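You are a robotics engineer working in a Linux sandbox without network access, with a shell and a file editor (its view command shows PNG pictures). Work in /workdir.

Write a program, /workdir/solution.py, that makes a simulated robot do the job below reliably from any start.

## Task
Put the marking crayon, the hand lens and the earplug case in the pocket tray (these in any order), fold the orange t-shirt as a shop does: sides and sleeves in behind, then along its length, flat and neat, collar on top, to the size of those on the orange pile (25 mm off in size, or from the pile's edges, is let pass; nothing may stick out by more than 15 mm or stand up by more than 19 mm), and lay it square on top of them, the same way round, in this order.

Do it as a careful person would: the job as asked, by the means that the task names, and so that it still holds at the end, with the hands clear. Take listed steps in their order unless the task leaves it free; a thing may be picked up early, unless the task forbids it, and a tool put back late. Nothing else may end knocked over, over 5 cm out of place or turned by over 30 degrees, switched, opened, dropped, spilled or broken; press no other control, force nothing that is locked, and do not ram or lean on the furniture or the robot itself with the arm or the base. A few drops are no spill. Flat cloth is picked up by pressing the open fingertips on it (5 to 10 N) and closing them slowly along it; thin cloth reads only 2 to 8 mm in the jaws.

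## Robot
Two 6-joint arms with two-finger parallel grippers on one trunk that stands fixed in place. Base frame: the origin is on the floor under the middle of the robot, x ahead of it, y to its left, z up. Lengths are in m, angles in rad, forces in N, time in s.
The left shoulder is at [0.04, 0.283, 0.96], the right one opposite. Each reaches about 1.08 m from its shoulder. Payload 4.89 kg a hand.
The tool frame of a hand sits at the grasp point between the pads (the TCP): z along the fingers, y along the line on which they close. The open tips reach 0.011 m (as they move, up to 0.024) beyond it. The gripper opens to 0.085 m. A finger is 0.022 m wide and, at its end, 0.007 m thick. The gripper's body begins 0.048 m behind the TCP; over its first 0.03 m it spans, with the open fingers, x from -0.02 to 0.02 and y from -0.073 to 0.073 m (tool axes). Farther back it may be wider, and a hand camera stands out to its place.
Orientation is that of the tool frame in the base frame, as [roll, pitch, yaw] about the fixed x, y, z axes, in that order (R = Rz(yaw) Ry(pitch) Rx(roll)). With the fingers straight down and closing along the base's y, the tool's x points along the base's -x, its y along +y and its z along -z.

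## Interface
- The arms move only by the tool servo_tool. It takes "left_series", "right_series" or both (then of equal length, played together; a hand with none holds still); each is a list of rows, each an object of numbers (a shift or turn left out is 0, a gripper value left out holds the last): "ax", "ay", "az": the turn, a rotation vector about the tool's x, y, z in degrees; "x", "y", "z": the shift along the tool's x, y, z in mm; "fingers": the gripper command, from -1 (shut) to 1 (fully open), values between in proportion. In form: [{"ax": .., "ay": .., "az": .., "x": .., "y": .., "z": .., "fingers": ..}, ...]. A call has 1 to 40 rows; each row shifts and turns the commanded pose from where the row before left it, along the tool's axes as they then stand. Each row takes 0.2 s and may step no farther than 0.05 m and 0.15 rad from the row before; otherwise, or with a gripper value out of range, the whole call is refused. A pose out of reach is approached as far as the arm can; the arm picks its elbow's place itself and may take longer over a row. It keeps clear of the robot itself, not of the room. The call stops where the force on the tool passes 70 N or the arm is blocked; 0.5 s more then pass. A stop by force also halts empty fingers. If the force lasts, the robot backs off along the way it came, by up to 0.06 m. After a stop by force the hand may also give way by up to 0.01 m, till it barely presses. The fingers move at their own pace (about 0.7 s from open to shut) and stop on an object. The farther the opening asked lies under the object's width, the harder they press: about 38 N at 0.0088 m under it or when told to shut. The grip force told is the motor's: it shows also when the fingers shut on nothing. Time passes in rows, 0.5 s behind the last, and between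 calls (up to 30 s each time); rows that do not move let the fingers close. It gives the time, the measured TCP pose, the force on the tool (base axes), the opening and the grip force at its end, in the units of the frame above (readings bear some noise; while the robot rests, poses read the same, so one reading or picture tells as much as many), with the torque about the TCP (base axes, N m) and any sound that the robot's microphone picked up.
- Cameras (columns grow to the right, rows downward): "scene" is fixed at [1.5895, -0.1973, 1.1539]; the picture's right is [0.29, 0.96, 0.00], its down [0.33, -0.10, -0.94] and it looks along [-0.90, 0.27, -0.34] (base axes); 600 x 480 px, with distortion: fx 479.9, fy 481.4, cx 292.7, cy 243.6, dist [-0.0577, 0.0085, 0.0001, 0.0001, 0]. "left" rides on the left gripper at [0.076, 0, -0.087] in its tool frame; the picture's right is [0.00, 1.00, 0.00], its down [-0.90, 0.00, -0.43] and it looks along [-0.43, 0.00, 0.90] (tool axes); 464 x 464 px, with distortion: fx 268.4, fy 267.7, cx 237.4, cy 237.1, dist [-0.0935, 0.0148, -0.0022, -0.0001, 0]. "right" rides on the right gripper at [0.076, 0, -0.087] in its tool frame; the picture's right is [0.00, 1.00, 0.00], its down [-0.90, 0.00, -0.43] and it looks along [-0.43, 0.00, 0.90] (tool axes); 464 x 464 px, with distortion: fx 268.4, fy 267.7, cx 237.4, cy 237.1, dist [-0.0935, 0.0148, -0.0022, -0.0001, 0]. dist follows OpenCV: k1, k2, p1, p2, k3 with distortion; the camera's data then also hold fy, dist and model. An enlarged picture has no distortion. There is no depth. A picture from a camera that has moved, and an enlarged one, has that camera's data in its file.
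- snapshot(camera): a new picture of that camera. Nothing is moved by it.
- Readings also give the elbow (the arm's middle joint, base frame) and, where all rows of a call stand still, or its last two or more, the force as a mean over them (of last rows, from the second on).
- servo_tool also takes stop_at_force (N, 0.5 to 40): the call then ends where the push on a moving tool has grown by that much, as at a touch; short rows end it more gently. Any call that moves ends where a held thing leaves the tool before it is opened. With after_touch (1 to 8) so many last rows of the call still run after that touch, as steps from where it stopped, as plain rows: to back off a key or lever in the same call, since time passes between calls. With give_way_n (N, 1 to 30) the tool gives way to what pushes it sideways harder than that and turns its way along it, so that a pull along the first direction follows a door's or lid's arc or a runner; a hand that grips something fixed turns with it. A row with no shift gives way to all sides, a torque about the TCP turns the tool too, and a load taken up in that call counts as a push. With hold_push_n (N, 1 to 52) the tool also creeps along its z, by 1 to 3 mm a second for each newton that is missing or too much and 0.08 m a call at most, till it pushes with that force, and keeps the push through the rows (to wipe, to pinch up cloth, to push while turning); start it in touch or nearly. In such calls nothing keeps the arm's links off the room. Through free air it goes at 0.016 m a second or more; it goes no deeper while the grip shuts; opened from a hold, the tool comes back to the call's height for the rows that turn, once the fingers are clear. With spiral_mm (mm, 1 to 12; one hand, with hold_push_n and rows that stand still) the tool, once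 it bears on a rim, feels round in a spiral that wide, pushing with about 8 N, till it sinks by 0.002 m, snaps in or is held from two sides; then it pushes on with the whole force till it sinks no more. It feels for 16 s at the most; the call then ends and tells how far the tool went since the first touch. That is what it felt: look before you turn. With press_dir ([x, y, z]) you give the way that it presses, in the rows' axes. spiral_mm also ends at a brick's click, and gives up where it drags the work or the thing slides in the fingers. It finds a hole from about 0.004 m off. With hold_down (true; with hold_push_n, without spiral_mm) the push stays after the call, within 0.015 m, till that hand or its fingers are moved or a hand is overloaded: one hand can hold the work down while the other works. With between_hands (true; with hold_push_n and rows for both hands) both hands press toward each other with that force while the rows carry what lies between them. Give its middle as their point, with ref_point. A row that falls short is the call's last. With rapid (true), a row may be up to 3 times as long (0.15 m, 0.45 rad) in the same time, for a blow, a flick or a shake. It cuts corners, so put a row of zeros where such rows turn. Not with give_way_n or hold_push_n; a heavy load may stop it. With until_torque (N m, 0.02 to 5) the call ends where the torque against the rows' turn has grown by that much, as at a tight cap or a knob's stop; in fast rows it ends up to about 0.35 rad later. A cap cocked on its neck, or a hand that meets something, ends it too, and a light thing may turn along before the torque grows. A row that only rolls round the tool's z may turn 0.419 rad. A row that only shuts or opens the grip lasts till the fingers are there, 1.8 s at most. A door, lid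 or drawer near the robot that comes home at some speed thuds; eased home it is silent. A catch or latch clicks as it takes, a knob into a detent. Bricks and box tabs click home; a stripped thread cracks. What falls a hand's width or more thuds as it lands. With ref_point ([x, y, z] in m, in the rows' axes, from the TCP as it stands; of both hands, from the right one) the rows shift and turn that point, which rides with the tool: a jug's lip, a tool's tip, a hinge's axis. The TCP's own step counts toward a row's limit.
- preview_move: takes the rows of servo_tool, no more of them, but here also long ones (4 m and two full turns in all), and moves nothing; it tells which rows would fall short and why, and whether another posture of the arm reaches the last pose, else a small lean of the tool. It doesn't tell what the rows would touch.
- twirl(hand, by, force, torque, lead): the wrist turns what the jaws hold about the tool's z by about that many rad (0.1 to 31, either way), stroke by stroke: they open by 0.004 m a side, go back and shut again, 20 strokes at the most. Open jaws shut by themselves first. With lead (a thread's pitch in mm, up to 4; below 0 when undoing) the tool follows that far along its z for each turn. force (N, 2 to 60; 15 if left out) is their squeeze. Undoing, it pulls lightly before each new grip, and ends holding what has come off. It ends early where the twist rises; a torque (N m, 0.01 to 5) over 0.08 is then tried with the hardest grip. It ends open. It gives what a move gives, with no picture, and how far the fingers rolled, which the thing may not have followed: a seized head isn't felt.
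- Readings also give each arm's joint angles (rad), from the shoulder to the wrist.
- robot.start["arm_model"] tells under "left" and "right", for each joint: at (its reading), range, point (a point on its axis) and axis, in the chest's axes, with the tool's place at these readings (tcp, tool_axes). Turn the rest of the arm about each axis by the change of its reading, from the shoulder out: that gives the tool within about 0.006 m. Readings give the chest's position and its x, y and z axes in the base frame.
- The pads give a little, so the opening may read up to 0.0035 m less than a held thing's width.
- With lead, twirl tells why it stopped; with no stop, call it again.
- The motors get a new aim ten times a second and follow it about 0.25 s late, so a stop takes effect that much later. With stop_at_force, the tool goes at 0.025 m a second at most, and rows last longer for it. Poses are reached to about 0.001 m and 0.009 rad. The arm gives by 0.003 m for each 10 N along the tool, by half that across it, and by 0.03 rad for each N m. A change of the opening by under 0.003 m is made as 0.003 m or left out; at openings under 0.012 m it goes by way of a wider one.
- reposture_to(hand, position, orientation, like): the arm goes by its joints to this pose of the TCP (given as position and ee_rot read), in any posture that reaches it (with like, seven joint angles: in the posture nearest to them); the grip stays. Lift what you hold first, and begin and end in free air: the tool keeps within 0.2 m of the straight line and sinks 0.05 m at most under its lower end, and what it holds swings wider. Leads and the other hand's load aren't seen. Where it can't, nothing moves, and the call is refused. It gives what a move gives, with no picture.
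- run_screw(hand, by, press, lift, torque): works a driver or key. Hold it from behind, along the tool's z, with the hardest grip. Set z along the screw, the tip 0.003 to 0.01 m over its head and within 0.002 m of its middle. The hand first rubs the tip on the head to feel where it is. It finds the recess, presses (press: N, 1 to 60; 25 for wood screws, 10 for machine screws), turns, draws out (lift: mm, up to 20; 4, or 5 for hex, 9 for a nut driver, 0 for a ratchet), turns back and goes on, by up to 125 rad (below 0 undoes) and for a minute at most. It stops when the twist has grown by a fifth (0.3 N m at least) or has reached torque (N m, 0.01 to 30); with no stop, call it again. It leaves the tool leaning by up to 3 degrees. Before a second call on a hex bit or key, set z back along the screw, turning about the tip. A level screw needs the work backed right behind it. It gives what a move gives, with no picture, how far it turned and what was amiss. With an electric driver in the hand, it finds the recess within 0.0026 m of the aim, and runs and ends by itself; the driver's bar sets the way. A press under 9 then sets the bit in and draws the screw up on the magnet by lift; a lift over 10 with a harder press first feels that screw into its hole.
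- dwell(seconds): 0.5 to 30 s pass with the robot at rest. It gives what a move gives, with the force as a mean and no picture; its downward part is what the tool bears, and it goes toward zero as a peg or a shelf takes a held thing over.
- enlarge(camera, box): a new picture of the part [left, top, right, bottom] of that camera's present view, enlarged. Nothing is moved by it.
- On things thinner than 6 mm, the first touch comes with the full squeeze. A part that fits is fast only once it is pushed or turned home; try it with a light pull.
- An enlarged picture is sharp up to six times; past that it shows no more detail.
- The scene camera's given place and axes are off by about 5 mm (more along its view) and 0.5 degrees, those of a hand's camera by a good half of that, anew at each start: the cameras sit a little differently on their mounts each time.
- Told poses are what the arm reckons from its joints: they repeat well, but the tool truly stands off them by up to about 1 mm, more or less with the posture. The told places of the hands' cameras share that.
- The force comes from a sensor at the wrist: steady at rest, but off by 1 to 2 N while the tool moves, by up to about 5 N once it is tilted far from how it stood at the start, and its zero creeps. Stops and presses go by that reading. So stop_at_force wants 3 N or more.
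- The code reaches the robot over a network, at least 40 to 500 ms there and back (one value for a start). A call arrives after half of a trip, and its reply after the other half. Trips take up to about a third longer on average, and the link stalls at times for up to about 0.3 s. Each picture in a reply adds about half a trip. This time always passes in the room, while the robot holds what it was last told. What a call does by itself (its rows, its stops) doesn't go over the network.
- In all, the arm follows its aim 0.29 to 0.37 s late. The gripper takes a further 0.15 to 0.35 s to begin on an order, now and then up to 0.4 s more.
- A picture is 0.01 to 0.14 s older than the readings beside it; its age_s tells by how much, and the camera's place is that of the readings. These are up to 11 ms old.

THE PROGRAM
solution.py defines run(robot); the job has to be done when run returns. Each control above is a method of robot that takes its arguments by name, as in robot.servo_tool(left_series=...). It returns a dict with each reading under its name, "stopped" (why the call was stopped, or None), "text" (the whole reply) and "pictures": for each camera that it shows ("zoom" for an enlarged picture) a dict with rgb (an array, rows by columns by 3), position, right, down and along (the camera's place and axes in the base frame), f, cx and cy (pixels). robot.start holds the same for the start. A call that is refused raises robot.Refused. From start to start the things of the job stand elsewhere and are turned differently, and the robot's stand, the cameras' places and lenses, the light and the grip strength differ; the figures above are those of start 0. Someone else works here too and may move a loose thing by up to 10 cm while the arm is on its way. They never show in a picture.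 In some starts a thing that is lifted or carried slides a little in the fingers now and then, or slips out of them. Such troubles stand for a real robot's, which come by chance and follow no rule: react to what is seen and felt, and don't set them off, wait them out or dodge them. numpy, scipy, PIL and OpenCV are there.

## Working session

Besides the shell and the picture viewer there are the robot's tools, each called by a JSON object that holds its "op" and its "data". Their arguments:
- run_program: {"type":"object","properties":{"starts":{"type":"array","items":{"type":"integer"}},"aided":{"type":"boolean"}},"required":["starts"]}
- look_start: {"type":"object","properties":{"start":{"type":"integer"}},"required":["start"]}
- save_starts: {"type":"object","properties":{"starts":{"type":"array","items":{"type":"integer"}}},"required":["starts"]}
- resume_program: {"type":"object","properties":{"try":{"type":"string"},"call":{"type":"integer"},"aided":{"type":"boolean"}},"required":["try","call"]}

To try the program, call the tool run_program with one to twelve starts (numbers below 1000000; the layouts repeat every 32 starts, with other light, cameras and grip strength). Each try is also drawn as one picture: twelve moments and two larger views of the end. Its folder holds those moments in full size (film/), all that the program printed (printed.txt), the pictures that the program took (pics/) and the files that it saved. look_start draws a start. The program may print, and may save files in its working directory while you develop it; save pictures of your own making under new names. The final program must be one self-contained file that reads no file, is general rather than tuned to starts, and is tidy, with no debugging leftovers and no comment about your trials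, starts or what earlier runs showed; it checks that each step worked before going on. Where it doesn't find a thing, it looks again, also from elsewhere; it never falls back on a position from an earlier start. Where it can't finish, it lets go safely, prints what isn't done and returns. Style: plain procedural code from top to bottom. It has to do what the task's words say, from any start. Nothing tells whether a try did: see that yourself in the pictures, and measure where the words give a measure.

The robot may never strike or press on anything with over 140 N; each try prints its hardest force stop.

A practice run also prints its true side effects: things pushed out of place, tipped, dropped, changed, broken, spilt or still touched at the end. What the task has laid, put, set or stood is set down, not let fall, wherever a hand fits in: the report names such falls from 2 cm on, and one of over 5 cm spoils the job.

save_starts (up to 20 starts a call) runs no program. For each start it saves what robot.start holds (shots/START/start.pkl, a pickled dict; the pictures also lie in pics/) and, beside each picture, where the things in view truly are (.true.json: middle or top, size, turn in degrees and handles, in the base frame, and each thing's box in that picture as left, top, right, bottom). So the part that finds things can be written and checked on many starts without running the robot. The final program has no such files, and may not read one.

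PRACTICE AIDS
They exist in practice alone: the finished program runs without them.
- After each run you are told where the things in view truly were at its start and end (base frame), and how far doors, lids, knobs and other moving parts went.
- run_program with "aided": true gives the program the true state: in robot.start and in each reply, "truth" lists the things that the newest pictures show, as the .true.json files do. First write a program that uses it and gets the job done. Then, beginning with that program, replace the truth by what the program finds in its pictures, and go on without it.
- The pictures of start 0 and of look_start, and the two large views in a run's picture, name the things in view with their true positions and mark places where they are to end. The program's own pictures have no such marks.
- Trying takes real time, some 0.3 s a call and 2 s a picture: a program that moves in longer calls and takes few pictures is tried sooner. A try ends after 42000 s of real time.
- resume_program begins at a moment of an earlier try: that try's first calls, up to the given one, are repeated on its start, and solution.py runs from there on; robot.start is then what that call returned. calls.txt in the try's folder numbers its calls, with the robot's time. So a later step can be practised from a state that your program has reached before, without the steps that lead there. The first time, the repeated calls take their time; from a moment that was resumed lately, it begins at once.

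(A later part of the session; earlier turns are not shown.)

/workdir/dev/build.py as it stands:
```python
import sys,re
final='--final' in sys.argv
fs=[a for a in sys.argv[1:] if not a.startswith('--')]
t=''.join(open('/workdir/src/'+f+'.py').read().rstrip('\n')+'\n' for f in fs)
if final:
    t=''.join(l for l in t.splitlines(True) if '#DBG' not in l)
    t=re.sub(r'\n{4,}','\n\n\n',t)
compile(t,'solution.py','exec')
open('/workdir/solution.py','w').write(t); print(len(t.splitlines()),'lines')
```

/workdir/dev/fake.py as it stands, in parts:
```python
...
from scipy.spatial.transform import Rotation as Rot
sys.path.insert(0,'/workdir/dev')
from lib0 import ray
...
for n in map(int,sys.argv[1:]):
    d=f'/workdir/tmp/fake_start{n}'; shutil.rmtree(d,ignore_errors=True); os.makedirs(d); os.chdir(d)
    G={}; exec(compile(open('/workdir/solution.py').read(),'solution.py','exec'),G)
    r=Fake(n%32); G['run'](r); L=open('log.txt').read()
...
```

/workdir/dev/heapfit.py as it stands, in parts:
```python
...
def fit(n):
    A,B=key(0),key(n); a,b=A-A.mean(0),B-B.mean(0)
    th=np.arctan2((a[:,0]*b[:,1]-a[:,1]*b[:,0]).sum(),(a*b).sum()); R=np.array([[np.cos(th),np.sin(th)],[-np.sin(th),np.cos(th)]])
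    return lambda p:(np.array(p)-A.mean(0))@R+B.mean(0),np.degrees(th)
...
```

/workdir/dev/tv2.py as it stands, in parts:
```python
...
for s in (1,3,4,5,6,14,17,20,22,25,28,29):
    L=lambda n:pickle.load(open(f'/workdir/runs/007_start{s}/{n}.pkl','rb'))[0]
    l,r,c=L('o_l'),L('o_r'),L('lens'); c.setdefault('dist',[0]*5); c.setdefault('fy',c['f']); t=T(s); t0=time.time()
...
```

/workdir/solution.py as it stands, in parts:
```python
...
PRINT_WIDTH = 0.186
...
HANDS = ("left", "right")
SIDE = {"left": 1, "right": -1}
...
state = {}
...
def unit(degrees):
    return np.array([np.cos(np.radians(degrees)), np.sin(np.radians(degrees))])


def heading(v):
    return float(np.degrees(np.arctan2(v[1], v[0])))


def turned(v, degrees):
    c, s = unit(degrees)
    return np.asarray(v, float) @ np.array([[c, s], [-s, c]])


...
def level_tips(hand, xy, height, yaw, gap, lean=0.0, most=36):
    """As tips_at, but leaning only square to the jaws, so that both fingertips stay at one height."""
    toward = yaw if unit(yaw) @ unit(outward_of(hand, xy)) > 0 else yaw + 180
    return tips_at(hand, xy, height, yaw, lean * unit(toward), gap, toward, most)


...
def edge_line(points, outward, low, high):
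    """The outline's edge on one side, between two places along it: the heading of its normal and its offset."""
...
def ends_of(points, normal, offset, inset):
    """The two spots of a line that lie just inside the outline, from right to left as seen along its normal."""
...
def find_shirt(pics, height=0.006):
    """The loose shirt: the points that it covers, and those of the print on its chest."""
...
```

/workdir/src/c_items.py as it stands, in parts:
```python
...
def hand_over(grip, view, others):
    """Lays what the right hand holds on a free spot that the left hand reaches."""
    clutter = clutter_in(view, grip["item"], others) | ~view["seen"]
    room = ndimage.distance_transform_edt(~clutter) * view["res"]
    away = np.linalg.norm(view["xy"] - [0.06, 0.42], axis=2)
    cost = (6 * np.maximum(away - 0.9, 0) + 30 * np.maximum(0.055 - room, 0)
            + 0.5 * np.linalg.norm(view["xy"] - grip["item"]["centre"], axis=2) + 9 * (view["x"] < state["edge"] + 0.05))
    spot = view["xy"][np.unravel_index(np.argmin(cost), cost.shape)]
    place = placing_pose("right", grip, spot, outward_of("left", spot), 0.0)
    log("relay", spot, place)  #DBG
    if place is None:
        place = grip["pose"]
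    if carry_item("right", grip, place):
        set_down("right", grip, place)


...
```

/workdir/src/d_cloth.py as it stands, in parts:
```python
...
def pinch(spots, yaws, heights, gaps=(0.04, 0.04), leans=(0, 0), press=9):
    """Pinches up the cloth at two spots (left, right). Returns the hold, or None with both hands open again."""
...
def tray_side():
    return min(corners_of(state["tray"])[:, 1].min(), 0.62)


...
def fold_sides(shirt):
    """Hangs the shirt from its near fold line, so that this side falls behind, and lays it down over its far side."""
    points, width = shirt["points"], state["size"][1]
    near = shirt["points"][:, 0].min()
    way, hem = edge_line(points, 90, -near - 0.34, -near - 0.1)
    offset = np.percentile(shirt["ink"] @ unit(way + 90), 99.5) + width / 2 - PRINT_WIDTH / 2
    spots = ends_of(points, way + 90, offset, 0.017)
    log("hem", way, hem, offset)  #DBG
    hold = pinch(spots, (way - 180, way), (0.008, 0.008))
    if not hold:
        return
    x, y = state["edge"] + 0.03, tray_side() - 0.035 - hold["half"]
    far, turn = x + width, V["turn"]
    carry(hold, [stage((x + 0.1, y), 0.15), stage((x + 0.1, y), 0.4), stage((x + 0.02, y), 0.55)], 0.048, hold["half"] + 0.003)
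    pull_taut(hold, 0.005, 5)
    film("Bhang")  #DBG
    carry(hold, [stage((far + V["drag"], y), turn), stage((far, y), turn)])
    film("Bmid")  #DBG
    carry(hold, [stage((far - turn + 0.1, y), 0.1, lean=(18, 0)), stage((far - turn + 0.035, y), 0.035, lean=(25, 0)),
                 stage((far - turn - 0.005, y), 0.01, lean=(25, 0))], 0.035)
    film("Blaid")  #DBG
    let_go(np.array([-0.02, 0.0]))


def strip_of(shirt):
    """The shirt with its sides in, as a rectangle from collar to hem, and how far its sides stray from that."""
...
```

```bash
cd /workdir; wc -l src/*.py; grep -n "^def " solution.py | awk '{print $2}' | cut -d'(' -f1 | sort | uniq -d; (python3 dev/fake.py $(seq 1 16) > tmp/f1.txt 2>&1 &  python3 dev/fake.py $(seq 17 31) > tmp/f2.txt 2>&1; wait); cat tmp/f1.txt tmp/f2.txt | sed 's/np.float64//' | cut -c1-200
```

```text
  250 src/a_base.py
  206 src/a_base_old.py
  244 src/b_vision.py
  189 src/b_vision_old.py
  222 src/c_items.py
  320 src/d_cloth.py
   36 src/e_run.py
  202 src/x1.py
   44 src/x2.py
 1713 total
1 sim 296 s, 215 calls, clear ((0.082), 'Dlaid') unreach 0 [] slides 1 looks 10 
2 sim 254 s, 184 calls, clear ((0.082), 'Dlaid') unreach 0 [] slides 0 looks 6 
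3 sim 388 s, 309 calls, clear ((0.387), 'I') unreach 0 [] slides 0 looks 20 FAIL Traceback (most recent call last):
  File "solution.py", line 1048, in run
    stow_items()
    ~~~~~~~~~~^^
  File "solution.py", line 715, in stow_items
    raise Trouble("not all of the small things could be put in the tray")

4 sim 376 s, 304 calls, clear ((0.401), 'I') unreach 0 [] slides 0 looks 20 FAIL Traceback (most recent call last):
  File "solution.py", line 1048, in run
    stow_items()
    ~~~~~~~~~~^^
  File "solution.py", line 715, in stow_items
    raise Trouble("not all of the small things could be put in the tray")

5 sim 202 s, 151 calls, clear ((0.069), 'B') unreach 0 [] slides 0 looks 4 
6 sim 277 s, 201 calls, clear ((0.072), 'B') unreach 0 [] slides 0 looks 7 
7 sim 368 s, 304 calls, clear ((0.405), 'I') unreach 0 [] slides 0 looks 20 FAIL Traceback (most recent call last):
  File "solution.py", line 1048, in run
    stow_items()
    ~~~~~~~~~~^^
  File "solution.py", line 715, in stow_items
    raise Trouble("not all of the small things could be put in the tray")

8 sim 273 s, 196 calls, clear ((0.075), 'Elaid') unreach 0 [] slides 0 looks 7 
9 sim 271 s, 196 calls, clear ((0.082), 'Dlift') unreach 0 [] slides 0 looks 7 
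10 sim 230 s, 166 calls, clear ((0.082), 'Dlaid') unreach 0 [] slides 0 looks 5 
11 sim 368 s, 304 calls, clear ((0.411), 'I') unreach 0 [] slides 0 looks 20 FAIL Traceback (most recent call last):
  File "solution.py", line 1048, in run
    stow_items()
    ~~~~~~~~~~^^
  File "solution.py", line 715, in stow_items
    raise Trouble("not all of the small things could be put in the tray")

12 sim 230 s, 166 calls, clear ((0.082), 'Dlaid') unreach 0 [] slides 0 looks 5 
13 sim 250 s, 181 calls, clear ((0.082), 'Dlift') unreach 0 [] slides 0 looks 6 
14 sim 212 s, 154 calls, clear ((0.082), 'Dlaid') unreach 0 [] slides 0 looks 4 
15 sim 253 s, 181 calls, clear ((0.082), 'Dlift') unreach 0 [] slides 0 looks 6 
16 sim 277 s, 196 calls, clear ((0.094), 'Dlift') unreach 0 [] slides 0 looks 7 
17 sim 283 s, 206 calls, clear ((0.065), 'B') unreach 0 [] slides 1 looks 8 
18 sim 274 s, 199 calls, clear ((0.065), 'B') unreach 0 [] slides 0 looks 7 
19 sim 234 s, 169 calls, clear ((0.088), 'Dlaid') unreach 0 [] slides 0 looks 6 
20 sim 252 s, 181 calls, clear ((0.082), 'Dlift') unreach 0 [] slides 0 looks 6 
21 sim 367 s, 304 calls, clear ((0.406), 'I') unreach 0 [] slides 0 looks 20 FAIL Traceback (most recent call last):
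  File "solution.py", line 1048, in run
    stow_items()
    ~~~~~~~~~~^^
  File "solution.py", line 715, in stow_items
    raise Trouble("not all of the small things could be put in the tray")

22 sim 242 s, 175 calls, clear ((0.082), 'Dlaid') unreach 0 [] slides 0 looks 6 
23 sim 272 s, 199 calls, clear ((0.084), 'Dlift') unreach 0 [] slides 0 looks 7 
24 sim 243 s, 175 calls, clear ((0.082), 'Dlaid') unreach 0 [] slides 0 looks 6 
25 sim 273 s, 196 calls, clear ((0.082), 'Dlaid') unreach 0 [] slides 0 looks 7 
26 sim 251 s, 181 calls, clear ((0.084), 'Dlaid') unreach 0 [] slides 0 looks 6 
27 sim 273 s, 196 calls, clear ((0.086), 'Dlift') unreach 0 [] slides 0 looks 7 
28 sim 186 s, 143 calls, clear ((0.299), 'H') unreach 0 [] slides 0 looks 7 FAIL Traceback (most recent call last):
  File "solution.py", line 1055, in run
    fold_length(strip)
    ~~~~~~~~~~~^^^^^^^
  File "solution.py", line 980, in fold_length
    hold = pinch(spots, (yaw + twist, yaw), (0.012, 0.012), (V["gap"], V["gap"]), (0, 30), 10)
  File "solution.py", line 736, in pinch
    raise Trouble("the cloth lies o
29 sim 260 s, 188 calls, clear ((0.082), 'Dlift') unreach 0 [] slides 1 looks 7 
30 sim 260 s, 190 calls, clear ((0.084), 'Dlaid') unreach 0 [] slides 0 looks 7 
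31 sim 252 s, 181 calls, clear ((0.082), 'Dlift') unreach 0 [] slides 0 looks 6 
```

```bash
cd /workdir; grep -E "relay|items|close" tmp/fake_start3/log.txt | sed -n 1,9p | cut -c1-230; grep -E "relay" tmp/fake_start{4,7,11,21}/log.txt | awk 'NR%19==1' | cut -c1-200; grep -E "pinch|strip" tmp/fake_start28/log.txt | tail -3 | cut -c1-250
```

```text
[1|4.9] items {'marking crayon': ([0.669, -0.456], -11), 'earplug case': ([0.784, -0.479], -30), 'hand lens': ([0.916, -0.368], -40)} ['marking crayon', 'earplug case', 'hand lens'] 0.22793552
[1|9.3] close right marking crayon {'centre': array([ 0.669672  , -0.45617279]), 'length': 0.09, 'width': 0.018, 'heading': -10.885528564453125} [  0.67   -0.456   0.768 -10.886   0.     -0.   ]
[1|14.8] relay [0.632 0.066] [  0.632   0.066   0.768 -21.386   0.      0.   ]
[2|25.4] items {'marking crayon': ([0.631, 0.066], -22), 'earplug case': ([0.784, -0.479], -30), 'hand lens': ([0.916, -0.368], -40)} ['marking crayon', 'earplug case', 'hand lens'] 0.22793552
[2|29.2] close left marking crayon {'centre': array([0.63190564, 0.06604716]), 'length': 0.09, 'width': 0.018, 'heading': -21.522598266601562} [  0.632   0.066   0.768 -21.523   0.     -0.   ]
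[3|46.2] items {'marking crayon': ([0.653, 0.207], 85), 'earplug case': ([0.784, -0.479], -30), 'hand lens': ([0.916, -0.368], -40)} ['earplug case', 'hand lens'] 0.22793552
[3|50.6] close right earplug case {'centre': array([ 0.78421362, -0.47910666]), 'length': 0.055, 'width': 0.038, 'heading': -30.068580627441406} [  0.784  -0.479   0.766 -30.069   0.     -0.   ]
[3|56.1] relay [0.632 0.066] [  0.632   0.066   0.766 -21.386   0.      0.   ]
[4|66.9] items {'marking crayon': ([0.653, 0.207], 85), 'earplug case': ([0.632, 0.066], -21), 'hand lens': ([0.916, -0.368], -40)} ['earplug case', 'hand lens'] 0.2280041
tmp/fake_start4/log.txt:[1|13.1] relay [0.922 0.156] None
tmp/fake_start4/log.txt:[20|368.8] relay [0.922 0.156] None
tmp/fake_start7/log.txt:[19|342.7] relay [0.896 0.092] None
tmp/fake_start11/log.txt:[18|324.6] relay [0.906 0.12 ] None
tmp/fake_start21/log.txt:[17|305.3] relay [0.882 0.056] None
    fold_length(strip)
    hold = pinch(spots, (yaw + twist, yaw), (0.012, 0.012), (V["gap"], V["gap"]), (0, 30), 10)
  File "solution.py", line 736, in pinch
```

```bash
cd /workdir; python3 - <<'E'
t=open('src/c_items.py').read()
a=t.index('    away = np.linalg.norm(view["xy"] - [0.06, 0.42]'); b=t.index('    spot = view["xy"][np.unravel')
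t=t[:a]+'''    left, right = [np.linalg.norm(view["xy"] - [0.06, 0.42 * SIDE[hand]], axis=2) for hand in HANDS]
    cost = (2 * np.maximum(left - 0.9, 0) + 30 * np.maximum(0.055 - room, 0) + 0.5 * view["y"]
            + 9 * ((view["x"] < state["edge"] + 0.05) | (left > 0.985) | (right > 0.88)))
'''+t[b:]
open('src/c_items.py','w').write(t)
t=open('src/d_cloth.py').read()
t=t.replace('''x, y = state["edge"] + 0.03, tray_side() - 0.035''','''x, y = state["edge"] + 0.022, tray_side() - 0.035''')
t=t.replace('''    hold = pinch(spots, (yaw + twist, yaw)''','''    for _ in range(7):
        if level_tips("left", spots[0], 0.012, yaw + twist, 0.05, most=30) is None:
            spots[0] = spots[0] - 0.005 * unit(yaw)
    hold = pinch(spots, (yaw + twist, yaw)''')
open('src/d_cloth.py','w').write(t)
E
python3 dev/build.py a_base b_vision c_items d_cloth e_run; (python3 dev/fake.py 3 4 7 11 0 > tmp/f1.txt 2>&1 &  python3 dev/fake.py 21 28 17 18 8 > tmp/f2.txt 2>&1; wait); cat tmp/f1.txt tmp/f2.txt | sed 's/np.float64//' | cut -c1-200; grep -m1 relay tmp/fake_start{3,4,7,0,17}/log.txt | cut -c1-80
cat > tmp/t.py <<'E'
import sys,glob,pickle,time; sys.path.insert(0,'/workdir/dev')
import os; os.chdir('/workdir/tmp')
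from heapfit import fit,T
exec(open('/workdir/solution.py').read())
state['t0']=0; state['reply']={'time':0}
for s in (1,3,4,6,14,17,20,22,25,28,29):
    L=lambda n:pickle.load(open(f'/workdir/runs/007_start{s}/{n}.pkl','rb'))[0]
    f,th=fit(s); c=f((0.76,0.02)); state['pile']=dict(centre=c+[0.08,-0.58],length=.4,width=.33,heading=0)
    points=find_shirt([L('heap')],0.01)['points']
    middle = points.mean(0)
    axis = heading(np.linalg.svd(points - middle, full_matrices=False)[2][0]) % 180
    local = turned(points - middle, -axis)
    along = local[:, 0].min() + 0.112
    shoulder = middle + turned([along, local[np.abs(local[:, 0] - along) < 0.006, 1].max() - 0.034], axis)
    reach = local @ unit(-35)
    corner = middle + turned(local[reach > reach.max() - 0.025].mean(0), axis)
    print(s,round(axis-th,1),np.round(turned(shoulder-f((.715,-.14)),-th)*1000),np.round(turned(corner-f((.811,.264)),-th)*1000))
for s in (0,96,192,224,288,160,32):
    P=[pickle.load(open(glob.glob(f'/workdir/runs/010_start{s}/p*_A_{h}.pkl')[0],'rb'))[0] for h in HANDS]
    state['pile']=dict(centre=np.array([.838,-.546]),length=.363,width=.285,heading=5.7)
    sh=find_shirt(P); points=sh['points']; near=points[:,0].min()
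    way, hem = edge_line(points, 90, -near - 0.34, -near - 0.1)
    offset = np.percentile(sh["ink"] @ unit(way + 90), 99.5) + .14 - PRINT_WIDTH / 2
    P=[pickle.load(open(glob.glob(f'/workdir/runs/010_start{s}/p*_B_{h}.pkl')[0],'rb'))[0] for h in HANDS]
    print(s,round(sh['area'],3),round(way,1),np.round(ends_of(points, way + 90, offset, 0.017),3).tolist(),{k:np.round(v,3).tolist() for k,v in strip_of(find_shirt(P)).items()})
E
python3 tmp/t.py
```

```text
1074 lines
3 sim 240 s, 175 calls, clear ((0.09), 'B') unreach 0 [] slides 0 looks 7 om_fold
    carry(hold, [at(length / 2 - 0.17, hang + 0.08), at(length / 2 - 0.13, hang + 0.02), at(length / 2 + 0.005, hang + 0.015)])
    ~~~~~^^^^^^^^^^^^^^^^^^^^^^^^^^^^^^^^^^^^^^^^^^^^^^^^^^^^^^^^^^^^^^^^^^^^^^^^^^^^^^^^^^^^^^^^^^^^^^^^^^^^^^^^^^^^^^^^^^^^^^
  File "solution.py", line 779, in carry
    raise Trouble("the cloth would have to be carried out of reac
4 sim 273 s, 196 calls, clear ((0.065), 'B') unreach 0 [] slides 0 looks 7 
7 sim 274 s, 196 calls, clear ((0.091), 'Dlift') unreach 0 [] slides 0 looks 7 
11 sim 262 s, 190 calls, clear ((0.085), 'Dlaid') unreach 0 [] slides 0 looks 7 
0 sim 251 s, 181 calls, clear ((0.082), 'Dlift') unreach 0 [] slides 0 looks 6 
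21 sim 253 s, 184 calls, clear ((0.086), 'Dlaid') unreach 0 [] slides 0 looks 7 
28 sim 267 s, 193 calls, clear ((0.069), 'B') unreach 0 [] slides 0 looks 7 
17 sim 283 s, 206 calls, clear ((0.066), 'B') unreach 0 [] slides 1 looks 8 
18 sim 275 s, 199 calls, clear ((0.066), 'B') unreach 0 [] slides 0 looks 7 
8 sim 272 s, 196 calls, clear ((0.075), 'Elaid') unreach 0 [] slides 0 looks 7 
tmp/fake_start3/log.txt:[2|14.8] relay [0.632 0.066] [  0.632   0.066   0.768 -2
tmp/fake_start4/log.txt:[2|13.1] relay [ 0.682 -0.288] [  0.682  -0.288   0.768 
tmp/fake_start7/log.txt:[1|12.7] relay [ 0.632 -0.376] [  0.632  -0.376   0.768 
tmp/fake_start0/log.txt:[2|34.1] relay [ 0.632 -0.274] [  0.632  -0.274   0.766 
tmp/fake_start17/log.txt:[1|14.8] relay [ 0.682 -0.23 ] [  0.682  -0.23    0.766Traceback (most recent call last):
  File "/workdir/tmp/t.py", line 9, in <module>
    points=find_shirt([L('heap')],0.01)['points']
           ~~~~~~~~~~^^^^^^^^^^^^^^^^^^
  File "<string>", line 439, in find_shirt
  File "<string>", line 295, in top_view
  File "<string>", line 278, in project
KeyError: 'dist'
```

```bash
cd /workdir && ls && ls src dev tmp && wc -l src/*.py
```

```text
dev
pics
runs
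shots
solution.py
src
start0
tmp
dev:
big.py
build.py
caps.py
fake.py
heapfit.py
lib0.py
m.py
sheet.py
tv.py
tv2.py
view.py

src:
a_base.py
a_base_old.py
b_vision.py
b_vision_old.py
c_items.py
d_cloth.py
e_run.py
x1.py
x2.py

tmp:
a.png
b.png
exp007.py
f1.txt
f2.txt
fake_start0
fake_start1
fake_start10
fake_start11
fake_start12
fake_start13
fake_start14
fake_start15
fake_start16
fake_start17
fake_start18
fake_start19
fake_start2
fake_start20
fake_start21
fake_start22
fake_start23
fake_start24
fake_start25
fake_start256
fake_start26
fake_start27
fake_start28
fake_start288
fake_start29
fake_start3
fake_start30
fake_start31
fake_start32
fake_start4
fake_start5
fake_start6
fake_start64
fake_start7
fake_start8
fake_start9
fake_start96
m.png
m2.png
mont.py
scene0.png
scene1.png
scene2.png
scene3.png
t.py
  250 src/a_base.py
  206 src/a_base_old.py
  244 src/b_vision.py
  189 src/b_vision_old.py
  222 src/c_items.py
  323 src/d_cloth.py
   36 src/e_run.py
  202 src/x1.py
   44 src/x2.py
 1716 total
```

```bash
cd /workdir && cat src/a_base.py src/b_vision.py
```

```text
import cv2
import numpy as np
from scipy import ndimage, stats
from scipy.spatial.transform import Rotation
import os, pickle, time  #DBG

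# A hand's pose is [x, y, z, yaw, lean_x, lean_y] in m and degrees: the fingers point down, are
# turned by yaw (0: closing along y, camera toward the robot) and then lean toward (lean_x, lean_y).

TABLE = 0.74
TRAY_HEIGHT = 0.03
PILE_HEIGHT = 0.039
SHIRT_LENGTH = 0.685
PRINT_WIDTH = 0.186
ITEMS = {"marking crayon": (0.09, 0.018), "earplug case": (0.055, 0.038), "hand lens": (0.055, 0.025)}
HANDS = ("left", "right")
SIDE = {"left": 1, "right": -1}
DOWN = np.diag([-1.0, 1.0, -1.0])
FULL_GAP = 0.085
OTHER = {"left": "right", "right": "left"}
OTHER_VIEWS = ((0.0, 0.0), (0.06, -0.15), (0.06, 0.15), (-0.04, -0.25), (-0.04, 0.25))
GIVE = np.array([0.00015, 0.00015, 0.0003])

state = {}
V = {}  #DBG


class Trouble(Exception):
    """A step cannot be finished."""

def log(*a):  #DBG
    with open("log.txt", "a") as f:  #DBG
        print("[%.0f|%.1f]" % (time.time() - state["t0"], state["reply"]["time"]), *[np.round(v, 3) if isinstance(v, (np.ndarray, float)) else v for v in a], file=f)  #DBG
def st():  #DBG
    r = state["reply"]  #DBG
    return " | ".join("%s %s F%s g%.1f/%.0f" % (h[0], np.round(r[h + "_position"], 3), r[h + "_wrist_force"], r[h + "_finger_gap"] * 1000, r[h + "_grip_force"]) for h in HANDS)  #DBG
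def shirt_truth():  #DBG
    for t in state.get("truth") or []:  #DBG
        if t["name"] == "orange t-shirt":  #DBG
            return t  #DBG
def film(tag):  #DBG
    state["tag"] = tag; picture("scene"); t = shirt_truth()  #DBG
    log(tag, st(), *([t.get(k) for k in ("own_corners", "neck", "top_z")] if t else []))  #DBG

# ---------------------------------------------------------------- geometry


def unit(degrees):
    return np.array([np.cos(np.radians(degrees)), np.sin(np.radians(degrees))])


def heading(v):
    return float(np.degrees(np.arctan2(v[1], v[0])))


def turned(v, degrees):
    c, s = unit(degrees)
    return np.asarray(v, float) @ np.array([[c, s], [-s, c]])


def wrap(angle, period=360):
    return (angle + period / 2) % period - period / 2


def make_pose(xy, z, yaw=0.0, lean=(0.0, 0.0)):
    return np.array([xy[0], xy[1], z, yaw, lean[0], lean[1]], float)


def at_height(pose, z):
    return np.r_[pose[:2], z, pose[3:]]


def swing(lean):
    return cv2.Rodrigues(np.radians([lean[1], -lean[0], 0.0]))[0]


def axes_of(pose):
    c, s = unit(pose[3])
    return swing(pose[4:]) @ np.array([[c, -s, 0], [s, c, 0], [0, 0, 1]]) @ DOWN


def pose_of(position, axes):
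    z = axes[:, 2]
    lean = np.degrees(np.arccos(np.clip(-z[2], -1, 1))) * unit(heading(z))
    return np.r_[position, heading((swing(lean).T @ axes @ DOWN)[:, 0]), lean]


def tip_length(gap):
    """How far the fingertips stand out beyond the TCP at this opening."""
    return float(np.interp(gap, [0.02, 0.04, 0.06, 0.085], [0.0236, 0.0219, 0.0184, 0.0104]))


def reachable(hand, pose, spare=0.004):
    """Whether the arm reaches the pose, with its wrist and camera clear of the table."""
    axes = axes_of(pose)
    base = np.array([0.06, 0.42 * SIDE[hand], 0.96])
    offset = -0.133 * SIDE[hand]
    wrist = pose[:3] - 0.242 * axes[:, 2] - base
    radius = np.hypot(wrist[0], wrist[1])
    if radius < 0.2:
        return False
    across = np.r_[unit(heading(wrist) - np.degrees(np.arcsin(offset / radius)) + 90), 0]
    outward = np.cross(axes[:, 2], across)
    outward /= np.linalg.norm(outward)
    forearm_end = wrist - offset * across - 0.1 * outward
    camera = pose[:3] + axes @ [0.076, 0, -0.087]
    return bool(np.linalg.norm(forearm_end) < 0.816 - spare
                and outward @ axes[:, 0] < 0.965
                and base[2] + forearm_end[2] > TABLE + 0.115
                and camera[2] > TABLE + 0.055)


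def outward_of(hand, xy):
    """The heading in which a lean gains the hand most reach at this spot."""
    return heading(np.asarray(xy) - [0.06, 0.29 * SIDE[hand]])


def leaned(hand, pose):
    """The pose with the least extra lean that brings it within reach."""
    options = (pose + np.r_[0, 0, 0, 0, extra * unit(outward_of(hand, pose[:2]))] for extra in range(0, 50, 2))
    return next((option for option in options if reachable(hand, option)), pose)


def tips_at(hand, xy, height, yaw, lean=(0.0, 0.0), gap=0.0, toward=None, most=74):
    """The pose with the fingertips at this height over a spot, leaning on as far as reach demands, or None."""
    toward = outward_of(hand, xy) if toward is None else toward
    for extra in range(0, most + 1, 2):
        pose = make_pose(xy, TABLE + height, yaw, np.asarray(lean) + extra * unit(toward))
        axes = axes_of(pose)
        pose[:3] -= tip_length(gap) * axes[:, 2]
        pose[2] += 0.011 * abs(axes[2, 0]) + (gap / 2 + 0.007) * abs(axes[2, 1])
        if reachable(hand, pose):
            return pose
    return None


def level_tips(hand, xy, height, yaw, gap, lean=0.0, most=36):
    """As tips_at, but leaning only square to the jaws, so that both fingertips stay at one height."""
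    toward = yaw if unit(yaw) @ unit(outward_of(hand, xy)) > 0 else yaw + 180
    return tips_at(hand, xy, height, yaw, lean * unit(toward), gap, toward, most)


def raised(pose, by):
    return at_height(pose, pose[2] + by)


# ---------------------------------------------------------------- motion


def reading(hand, name):
    return np.array(state["reply"][hand + "_" + name], float)


def measured(hand):
    axes = Rotation.from_euler("xyz", reading(hand, "ee_rot")).as_matrix()
    return pose_of(reading(hand, "position"), axes)


def where(hand):
    """The pose that the hand was last sent to."""
    return state["aim"][hand].copy()


def finger_value(gap):
    return float(np.clip(2 * gap / FULL_GAP - 1, -1, 1))


def play(tracks, gaps=None, **options):
    """Runs one pose a row for each hand in tracks; gaps gives the opening of each row or of all."""
    count = len(next(iter(tracks.values())))
    for first in range(0, count, 40):
        series = {}
        for hand, track in tracks.items():
            before, rows = state["aim"][hand], []
            gap = (gaps or {}).get(hand)
            for i, pose in enumerate(track[first:first + 40], first):
                axes = axes_of(before)
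                shift = axes.T @ (pose[:3] - before[:3]) * 1000
                turn = Rotation.from_matrix(axes.T @ axes_of(pose)).as_rotvec(degrees=True)
                row = {k: round(float(v), 4) for k, v in zip(("x", "y", "z", "ax", "ay", "az"), np.r_[shift, turn])}
                if gap is not None:
                    row["fingers"] = finger_value(gap[i] if np.ndim(gap) else gap)
                rows.append(row)
                before = pose
            series[hand + "_series"] = rows
            state["aim"][hand] = np.array(before, float)
        reply = state["reply"] = state["robot"].servo_tool(**series, **options)
        stopped = reply["stopped"]
        for hand in tracks:
            aim, now = state["aim"][hand], measured(hand)
            axes = axes_of(now)
            now[:3] -= axes @ (GIVE * (axes.T @ reading(hand, "wrist_force")))
            now[3] = aim[3] + wrap(now[3] - aim[3])
            miss = now[:2] - aim[:2] if "hold_push_n" in options else now[:3] - aim[:3]
            if not stopped and np.linalg.norm(miss) > 0.012:
                stopped = "the %s hand fell short" % hand
                log("SHORT", hand, aim, now, reply["text"][:200].replace("\n", " "))  #DBG
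            state["aim"][hand] = now
        if stopped:
            if "as much as was asked" not in stopped: log("STOP", stopped[:120], st())  #DBG
            return stopped
    return None


def move(ways, step=0.048, gaps=None, **options):
    """Moves each hand through its list of poses, the hands together. Returns why it stopped, or None."""
    turn = 20 if options.get("rapid") else 8
    tracks = {hand: [] for hand in ways}
    now = {hand: where(hand) for hand in ways}
    for goals in zip(*ways.values()):
        change = {hand: np.asarray(goal, float) - now[hand] for hand, goal in zip(ways, goals)}
        count = max(max(np.linalg.norm(d[:3]) / step, np.linalg.norm(d[3:]) / turn) for d in change.values())
        count = max(1, int(np.ceil(count)))
        for hand in ways:
            tracks[hand] += [now[hand] + change[hand] * (i + 1) / count for i in range(count)]
            now[hand] = tracks[hand][-1]
    return play(tracks, gaps, **options)


def travel(goals, gaps=None, clear=0.87):
    """Takes empty hands to their goals by way of a clear height."""
    if any(goal is None for goal in goals.values()):
        raise Trouble("a place is out of reach")
    for rapid in (True, False, False):
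        ways = {hand: [] for hand in goals}
        if any(where(hand)[2] < clear - 0.03 for hand in goals):
            for hand in goals:
                ways[hand] += [leaned(hand, at_height(where(hand), max(where(hand)[2], clear)))]
        if any(goal[2] < clear for goal in goals.values()):
            for hand, goal in goals.items():
                ways[hand] += [leaned(hand, at_height(goal, max(goal[2], clear)))]
        for hand, goal in goals.items():
            ways[hand] = [pose for pose in ways[hand] for _ in range(2)] + [goal]
        if not move(ways, 0.11 if rapid else 0.048, gaps, rapid=rapid):
            return
        move({hand: [raised(where(hand), 0.03) - [0.03, 0, 0, 0, 0, 0]] for hand in goals})
    raise Trouble("the hands cannot get to their places")


def set_gaps(gaps):
    return play({hand: [where(hand)] for hand in gaps}, gaps)


def gap_of(hand):
    return float(reading(hand, "finger_gap"))


def parking(hand):
    return make_pose((0.5, 0.6 * SIDE[hand]), 1.08)



# ---------------------------------------------------------------- vision


def picture(camera):
    reply = state["robot"].snapshot(camera=camera)
    state["truth"] = reply.get("truth"); state["n"] = state.get("n", 0) + 1  #DBG
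    pickle.dump((dict(reply["pictures"][camera], camera=camera), reply.get("truth")), open("p%03d_%s_%s.pkl" % (state["n"], state.get("tag", ""), camera), "wb"))  #DBG
    return reply["pictures"][camera]


def look_down(hand, y, x=0.66):
    return leaned(hand, make_pose((x, y), 1.22, 0, (12, 0)))


def look_round(shift=(0.0, 0.0), apart=0.25):
    """A picture from each hand, from high over the table."""
    travel({hand: look_down(hand, state["middle"] + apart * SIDE[hand] + shift[1], 0.66 + shift[0]) for hand in HANDS},
           {hand: FULL_GAP for hand in HANDS})
    return [picture(hand) for hand in HANDS]


def project(pic, points):
    """Pixels of base-frame points, and their undistorted directions in the picture."""
    d = np.asarray(points, float) - pic["position"]
    depth = np.maximum(d @ pic["along"], 1e-3)
    x, y = d @ pic["right"] / depth, d @ pic["down"] / depth
    k1, k2, p1, p2, k3 = pic["dist"]
    r2 = np.minimum(x * x + y * y, 2.5)
    gain = 1 + r2 * (k1 + r2 * (k2 + r2 * k3))
    u = x * gain + 2 * p1 * x * y + p2 * (r2 + 2 * x * x)
    v = y * gain + p1 * (r2 + 2 * y * y) + 2 * p2 * x * y
    return pic["cx"] + pic["f"] * u, pic["cy"] + pic["fy"] * v, x, y


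def top_view(pics, height, box=(0.46, 1.22, -1.0, 0.9), res=0.002):
    """Hands' pictures laid on one level over the table (rows along x, columns along y), the table made white.

    Each spot is taken from the nearest camera that sees it.
    """
    x, y = np.meshgrid(np.arange(box[0], box[1], res), np.arange(box[2], box[3], res), indexing="ij")
    spots = np.stack([x, y, np.full_like(x, TABLE + height)], -1)
    rgb, eye = np.zeros(spots.shape, np.float32), np.full(spots.shape, 9.0, np.float32)
    for pic in pics:
        u, v, right, down = project(pic, spots)
        rows, columns = pic["rgb"].shape[:2]
        clear_of_fingers = (down < 0.125) | ((np.abs(right) < 0.24) & (down < 0.5))
        use = (u > 1) & (u < columns - 2) & (v > 1) & (v < rows - 2) & clear_of_fingers
        use &= np.abs(y - pic["position"][1]) < np.abs(y - eye[..., 1])
        laid = cv2.remap(pic["rgb"], np.float32(np.clip(u, -9, 9999)), np.float32(np.clip(v, -9, 9999)), cv2.INTER_LINEAR)
        pixels = pic["rgb"][:rows * 3 // 5:3, ::3].reshape(-1, 3).astype(np.float32)
        grey = pixels[(np.ptp(pixels, axis=1) < 0.22 * pixels.max(1)) & (pixels.max(1) > 70)]
        white = np.percentile(grey, 65, axis=0) if len(grey) > 100 else np.full(3, 160.0)
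        rgb[use], eye[use] = laid[use] / white, pic["position"]
    hue, saturation, value = cv2.split(cv2.cvtColor(rgb, cv2.COLOR_RGB2HSV))
    return dict(rgb=rgb, hue=hue, saturation=saturation, value=value, seen=eye[..., 2] < 9, eye=eye,
                x=x, y=y, xy=spots[..., :2], height=height, res=res)


def box_round(xy, reach):
    return xy[0] - reach, xy[0] + reach, xy[1] - reach, xy[1] + reach


def disc(view, diameter):
    n = int(diameter / view["res"]) | 1
    return cv2.getStructuringElement(cv2.MORPH_ELLIPSE, (n, n))


def opened(view, mask, diameter):
    return cv2.morphologyEx(mask.astype(np.uint8), cv2.MORPH_OPEN, disc(view, diameter)) > 0


def closed(view, mask, diameter):
    return cv2.morphologyEx(mask.astype(np.uint8), cv2.MORPH_CLOSE, disc(view, diameter)) > 0


def grown(view, mask, margin):
    return cv2.dilate(mask.astype(np.uint8), disc(view, 2 * margin)) > 0


def coloured(view, name):
    low, high, saturation = dict(orange=(3, 33, 0.42), yellow=(37, 64, 0.45), green=(95, 175, 0.3),
                                 blue=(200, 240, 0.36), purple=(242, 352, 0.2))[name]
    return (view["hue"] > low) & (view["hue"] < high) & (view["saturation"] > saturation) & (view["value"] > 0.14)


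def blobs(view, mask, least_area):
    """The connected parts of a mask with their holes filled, the largest first."""
    outlines = cv2.findContours(mask.astype(np.uint8), cv2.RETR_EXTERNAL, cv2.CHAIN_APPROX_SIMPLE)[0]
    return [cv2.drawContours(np.zeros(mask.shape, np.uint8), [outline], -1, 1, cv2.FILLED) > 0
            for outline in sorted(outlines, key=cv2.contourArea, reverse=True)
            if cv2.contourArea(outline) * view["res"] ** 2 >= least_area]


def area_of(view, mask):
    return mask.sum() * view["res"] ** 2


def rectangle(points):
    """The least rectangle round the points; its heading is that of the long side."""
    centre, (a, b), angle = cv2.minAreaRect((points * 1000).astype(np.float32))
    if a < b:
        a, b, angle = b, a, angle + 90
    return dict(centre=np.array(centre) / 1000, length=a / 1000, width=b / 1000, heading=wrap(angle, 180))


def inside(rect, points, margin=0.0):
    local = turned(np.asarray(points) - rect["centre"], -rect["heading"])
    return (np.abs(local[..., 0]) < rect["length"] / 2 + margin) & (np.abs(local[..., 1]) < rect["width"] / 2 + margin)


def spot_of(rect, along, across=0.0):
    return rect["centre"] + turned([along, across], rect["heading"])


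def corners_of(rect):
    return np.array([spot_of(rect, a * rect["length"] / 2, b * rect["width"] / 2) for a in (-1, 1) for b in (-1, 1)])


def hidden_by(view, rect, height, margin):
    """The part of a view that shows a block of this outline and height."""
    eye = view["eye"]
    scale = (eye[..., 2:] - TABLE - height) / (eye[..., 2:] - TABLE - view["height"])
    return inside(rect, view["xy"], margin) | inside(rect, eye[..., :2] + (view["xy"] - eye[..., :2]) * scale, margin)


def wholly_seen(view, mask):
    return not (grown(view, mask, 0.006) & ~view["seen"]).any()


def edge_line(points, outward, low, high):
    """The outline's edge on one side, between two places along it: the heading of its normal and its offset."""
    local = turned(points, -outward)
    places = np.arange(low, high, 0.01)
    far = np.array([local[np.abs(local[:, 1] - place) < 0.005, 0].max(initial=-9) for place in places])
    if (far > -9).sum() < 5:
        raise Trouble("an edge of the shirt cannot be made out")
    slope, offset = stats.theilslopes(far[far > -9], places[far > -9], method="joint")[:2]
    return outward - np.degrees(np.arctan(slope)), offset / np.hypot(1, slope)


def ends_of(points, normal, offset, inset):
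    """The two spots of a line that lie just inside the outline, from right to left as seen along its normal."""
    local = turned(points, -normal)
    along = local[np.abs(local[:, 0] - offset) < 0.008, 1]
    if len(along) == 0:
        raise Trouble("a fold line misses the shirt")
    return turned([offset, along.min() + inset], normal), turned([offset, along.max() - inset], normal)


def find_table_edge(pics):
    """The x of the table's near edge: the sharp line along y that all pictures have at the same place."""
    scores = []
    for pic in pics:
        view = top_view([pic], 0.0)
        grey = cv2.blur(view["rgb"].mean(2), (21, 1))
        step = np.abs(grey[3:] - grey[:-3])
        fair = ndimage.minimum_filter(view["seen"] & (view["saturation"] < 0.2), (9, 21))[2:-1]
        sharp = step - ndimage.median_filter(step, (15, 1))
        scores.append((np.minimum(sharp, 0.03) * fair).sum(1) / np.maximum(fair.sum(1), 150))
    score = np.min([ndimage.maximum_filter1d(s, 7) for s in scores], 0) + 0.2 * np.mean(scores, 0)
    x = view["x"][2:-1, 0]
    return float(x[np.argmax(np.where(x < 0.8, score, -1))])


def find_tray(pic):
    view = top_view([pic], TRAY_HEIGHT - 0.004)
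    for blob in blobs(view, opened(view, closed(view, coloured(view, "blue"), 0.008), 0.004), 0.012):
        rect = rectangle(view["xy"][blob])
        if 0.19 < rect["length"] < 0.26 and 0.115 < rect["width"] < 0.18 and wholly_seen(view, blob):
            return rect
    return None


def find_pile(pic, near=None):
    """The outline of the pile of folded shirts, if wanted the one that covers a given spot."""
    view = top_view([pic], PILE_HEIGHT - 0.007)
    for blob in blobs(view, opened(view, coloured(view, "orange"), 0.006), 0.06):
        rect = rectangle(view["xy"][blob])
        full = area_of(view, blob) > 0.84 * rect["length"] * rect["width"]
        if (full and 1.1 < rect["length"] / rect["width"] < 1.5 and wholly_seen(view, blob)
                and (near is None or inside(rect, near))):
            return rect
    return None


def find_shirt(pics, height=0.006):
    """The loose shirt: the points that it covers, and those of the print on its chest."""
    view = top_view(pics, height)
    free = ~hidden_by(view, state["pile"], PILE_HEIGHT, 0.008)
    cloth = closed(view, (coloured(view, "orange") | coloured(view, "purple")) & free, 0.008)
    found = blobs(view, opened(view, cloth, 0.006), 0.02)
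    cv2.imwrite(state.get("tag", "") + ".png", np.clip(view["rgb"][..., ::-1] * 170, 0, 255).astype(np.uint8))  #DBG
    if not found:
        return None
    ink = blobs(view, closed(view, opened(view, coloured(view, "purple") & found[0], 0.006), 0.03), 0.001)
    return dict(points=view["xy"][found[0]], area=area_of(view, found[0]), ink=view["xy"][ink[0]] if ink else None)


def lens_ring(view, allowed):
    """The middle of the hand lens's black ring: the darkest round spot without colour."""
    chroma = view["saturation"] * view["value"]
    black = np.clip(0.5 - view["value"], 0, 0.3) * (chroma < 0.12) * view["seen"]
    spot = cv2.filter2D(black, -1, disc(view, 0.022) / disc(view, 0.022).sum())
    around = cv2.filter2D(black, -1, disc(view, 0.06) / disc(view, 0.06).sum())
    score = (spot - 1.5 * around) * (allowed & ~grown(view, coloured(view, "orange"), 0.009))
    best = np.unravel_index(np.argmax(score), score.shape)
    state["score"] = score[best]  #DBG
    return view["xy"][best] if score[best] > 0.075 else None


def lens_heading(view, ring):
    """The way from the ring to the steel cover: the cover's sides and end show as edges there."""
    grey = cv2.GaussianBlur(view["rgb"].mean(2), (0, 0), 0.0007 / view["res"])
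    plain = ~grown(view, coloured(view, "orange") | coloured(view, "green") | coloured(view, "yellow"), 0.002)
    gx, gy = [np.where(plain, g, 0) / view["res"] for g in np.gradient(grey)]

    def edge(angle, along, across, normal):
        spots = ring + turned(np.stack(np.broadcast_arrays(along, across), -1), angle)
        index = np.moveaxis((spots - view["xy"][0, 0]) / view["res"], -1, 0)
        n = unit(angle + normal)
        slope = n[0] * ndimage.map_coordinates(gx, index, order=1) + n[1] * ndimage.map_coordinates(gy, index, order=1)
        return np.sqrt(np.abs(slope.mean(1)).max())

    run = np.linspace(0.016, 0.037, 12)[None]
    side = np.linspace(0.006, 0.016, 11)[:, None]
    end = np.linspace(0.036, 0.048, 13)[:, None]
    return max(range(-180, 180, 4), key=lambda a: edge(a, run, side, 90) + edge(a, run, -side, 90)
               + edge(a, end, np.linspace(-0.007, 0.007, 8)[None], 0))


def find_item(view, name, allowed):
    """The outline of a small item among the allowed spots of a view, or None."""
    length, width = ITEMS[name]
    if name == "hand lens":
        ring = lens_ring(view, allowed)
        if ring is None:
            return None
        angle = lens_heading(view, ring)
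        return dict(centre=ring + 0.018 * unit(angle), heading=wrap(angle, 180), length=length, width=width)
    mask = coloured(view, "green" if name == "earplug case" else "yellow") & allowed
    found = blobs(view, opened(view, closed(view, mask, 0.4 * width), 0.004), 0.25 * length * width)
    return dict(rectangle(view["xy"][found[0]]), length=length, width=width) if found else None
```

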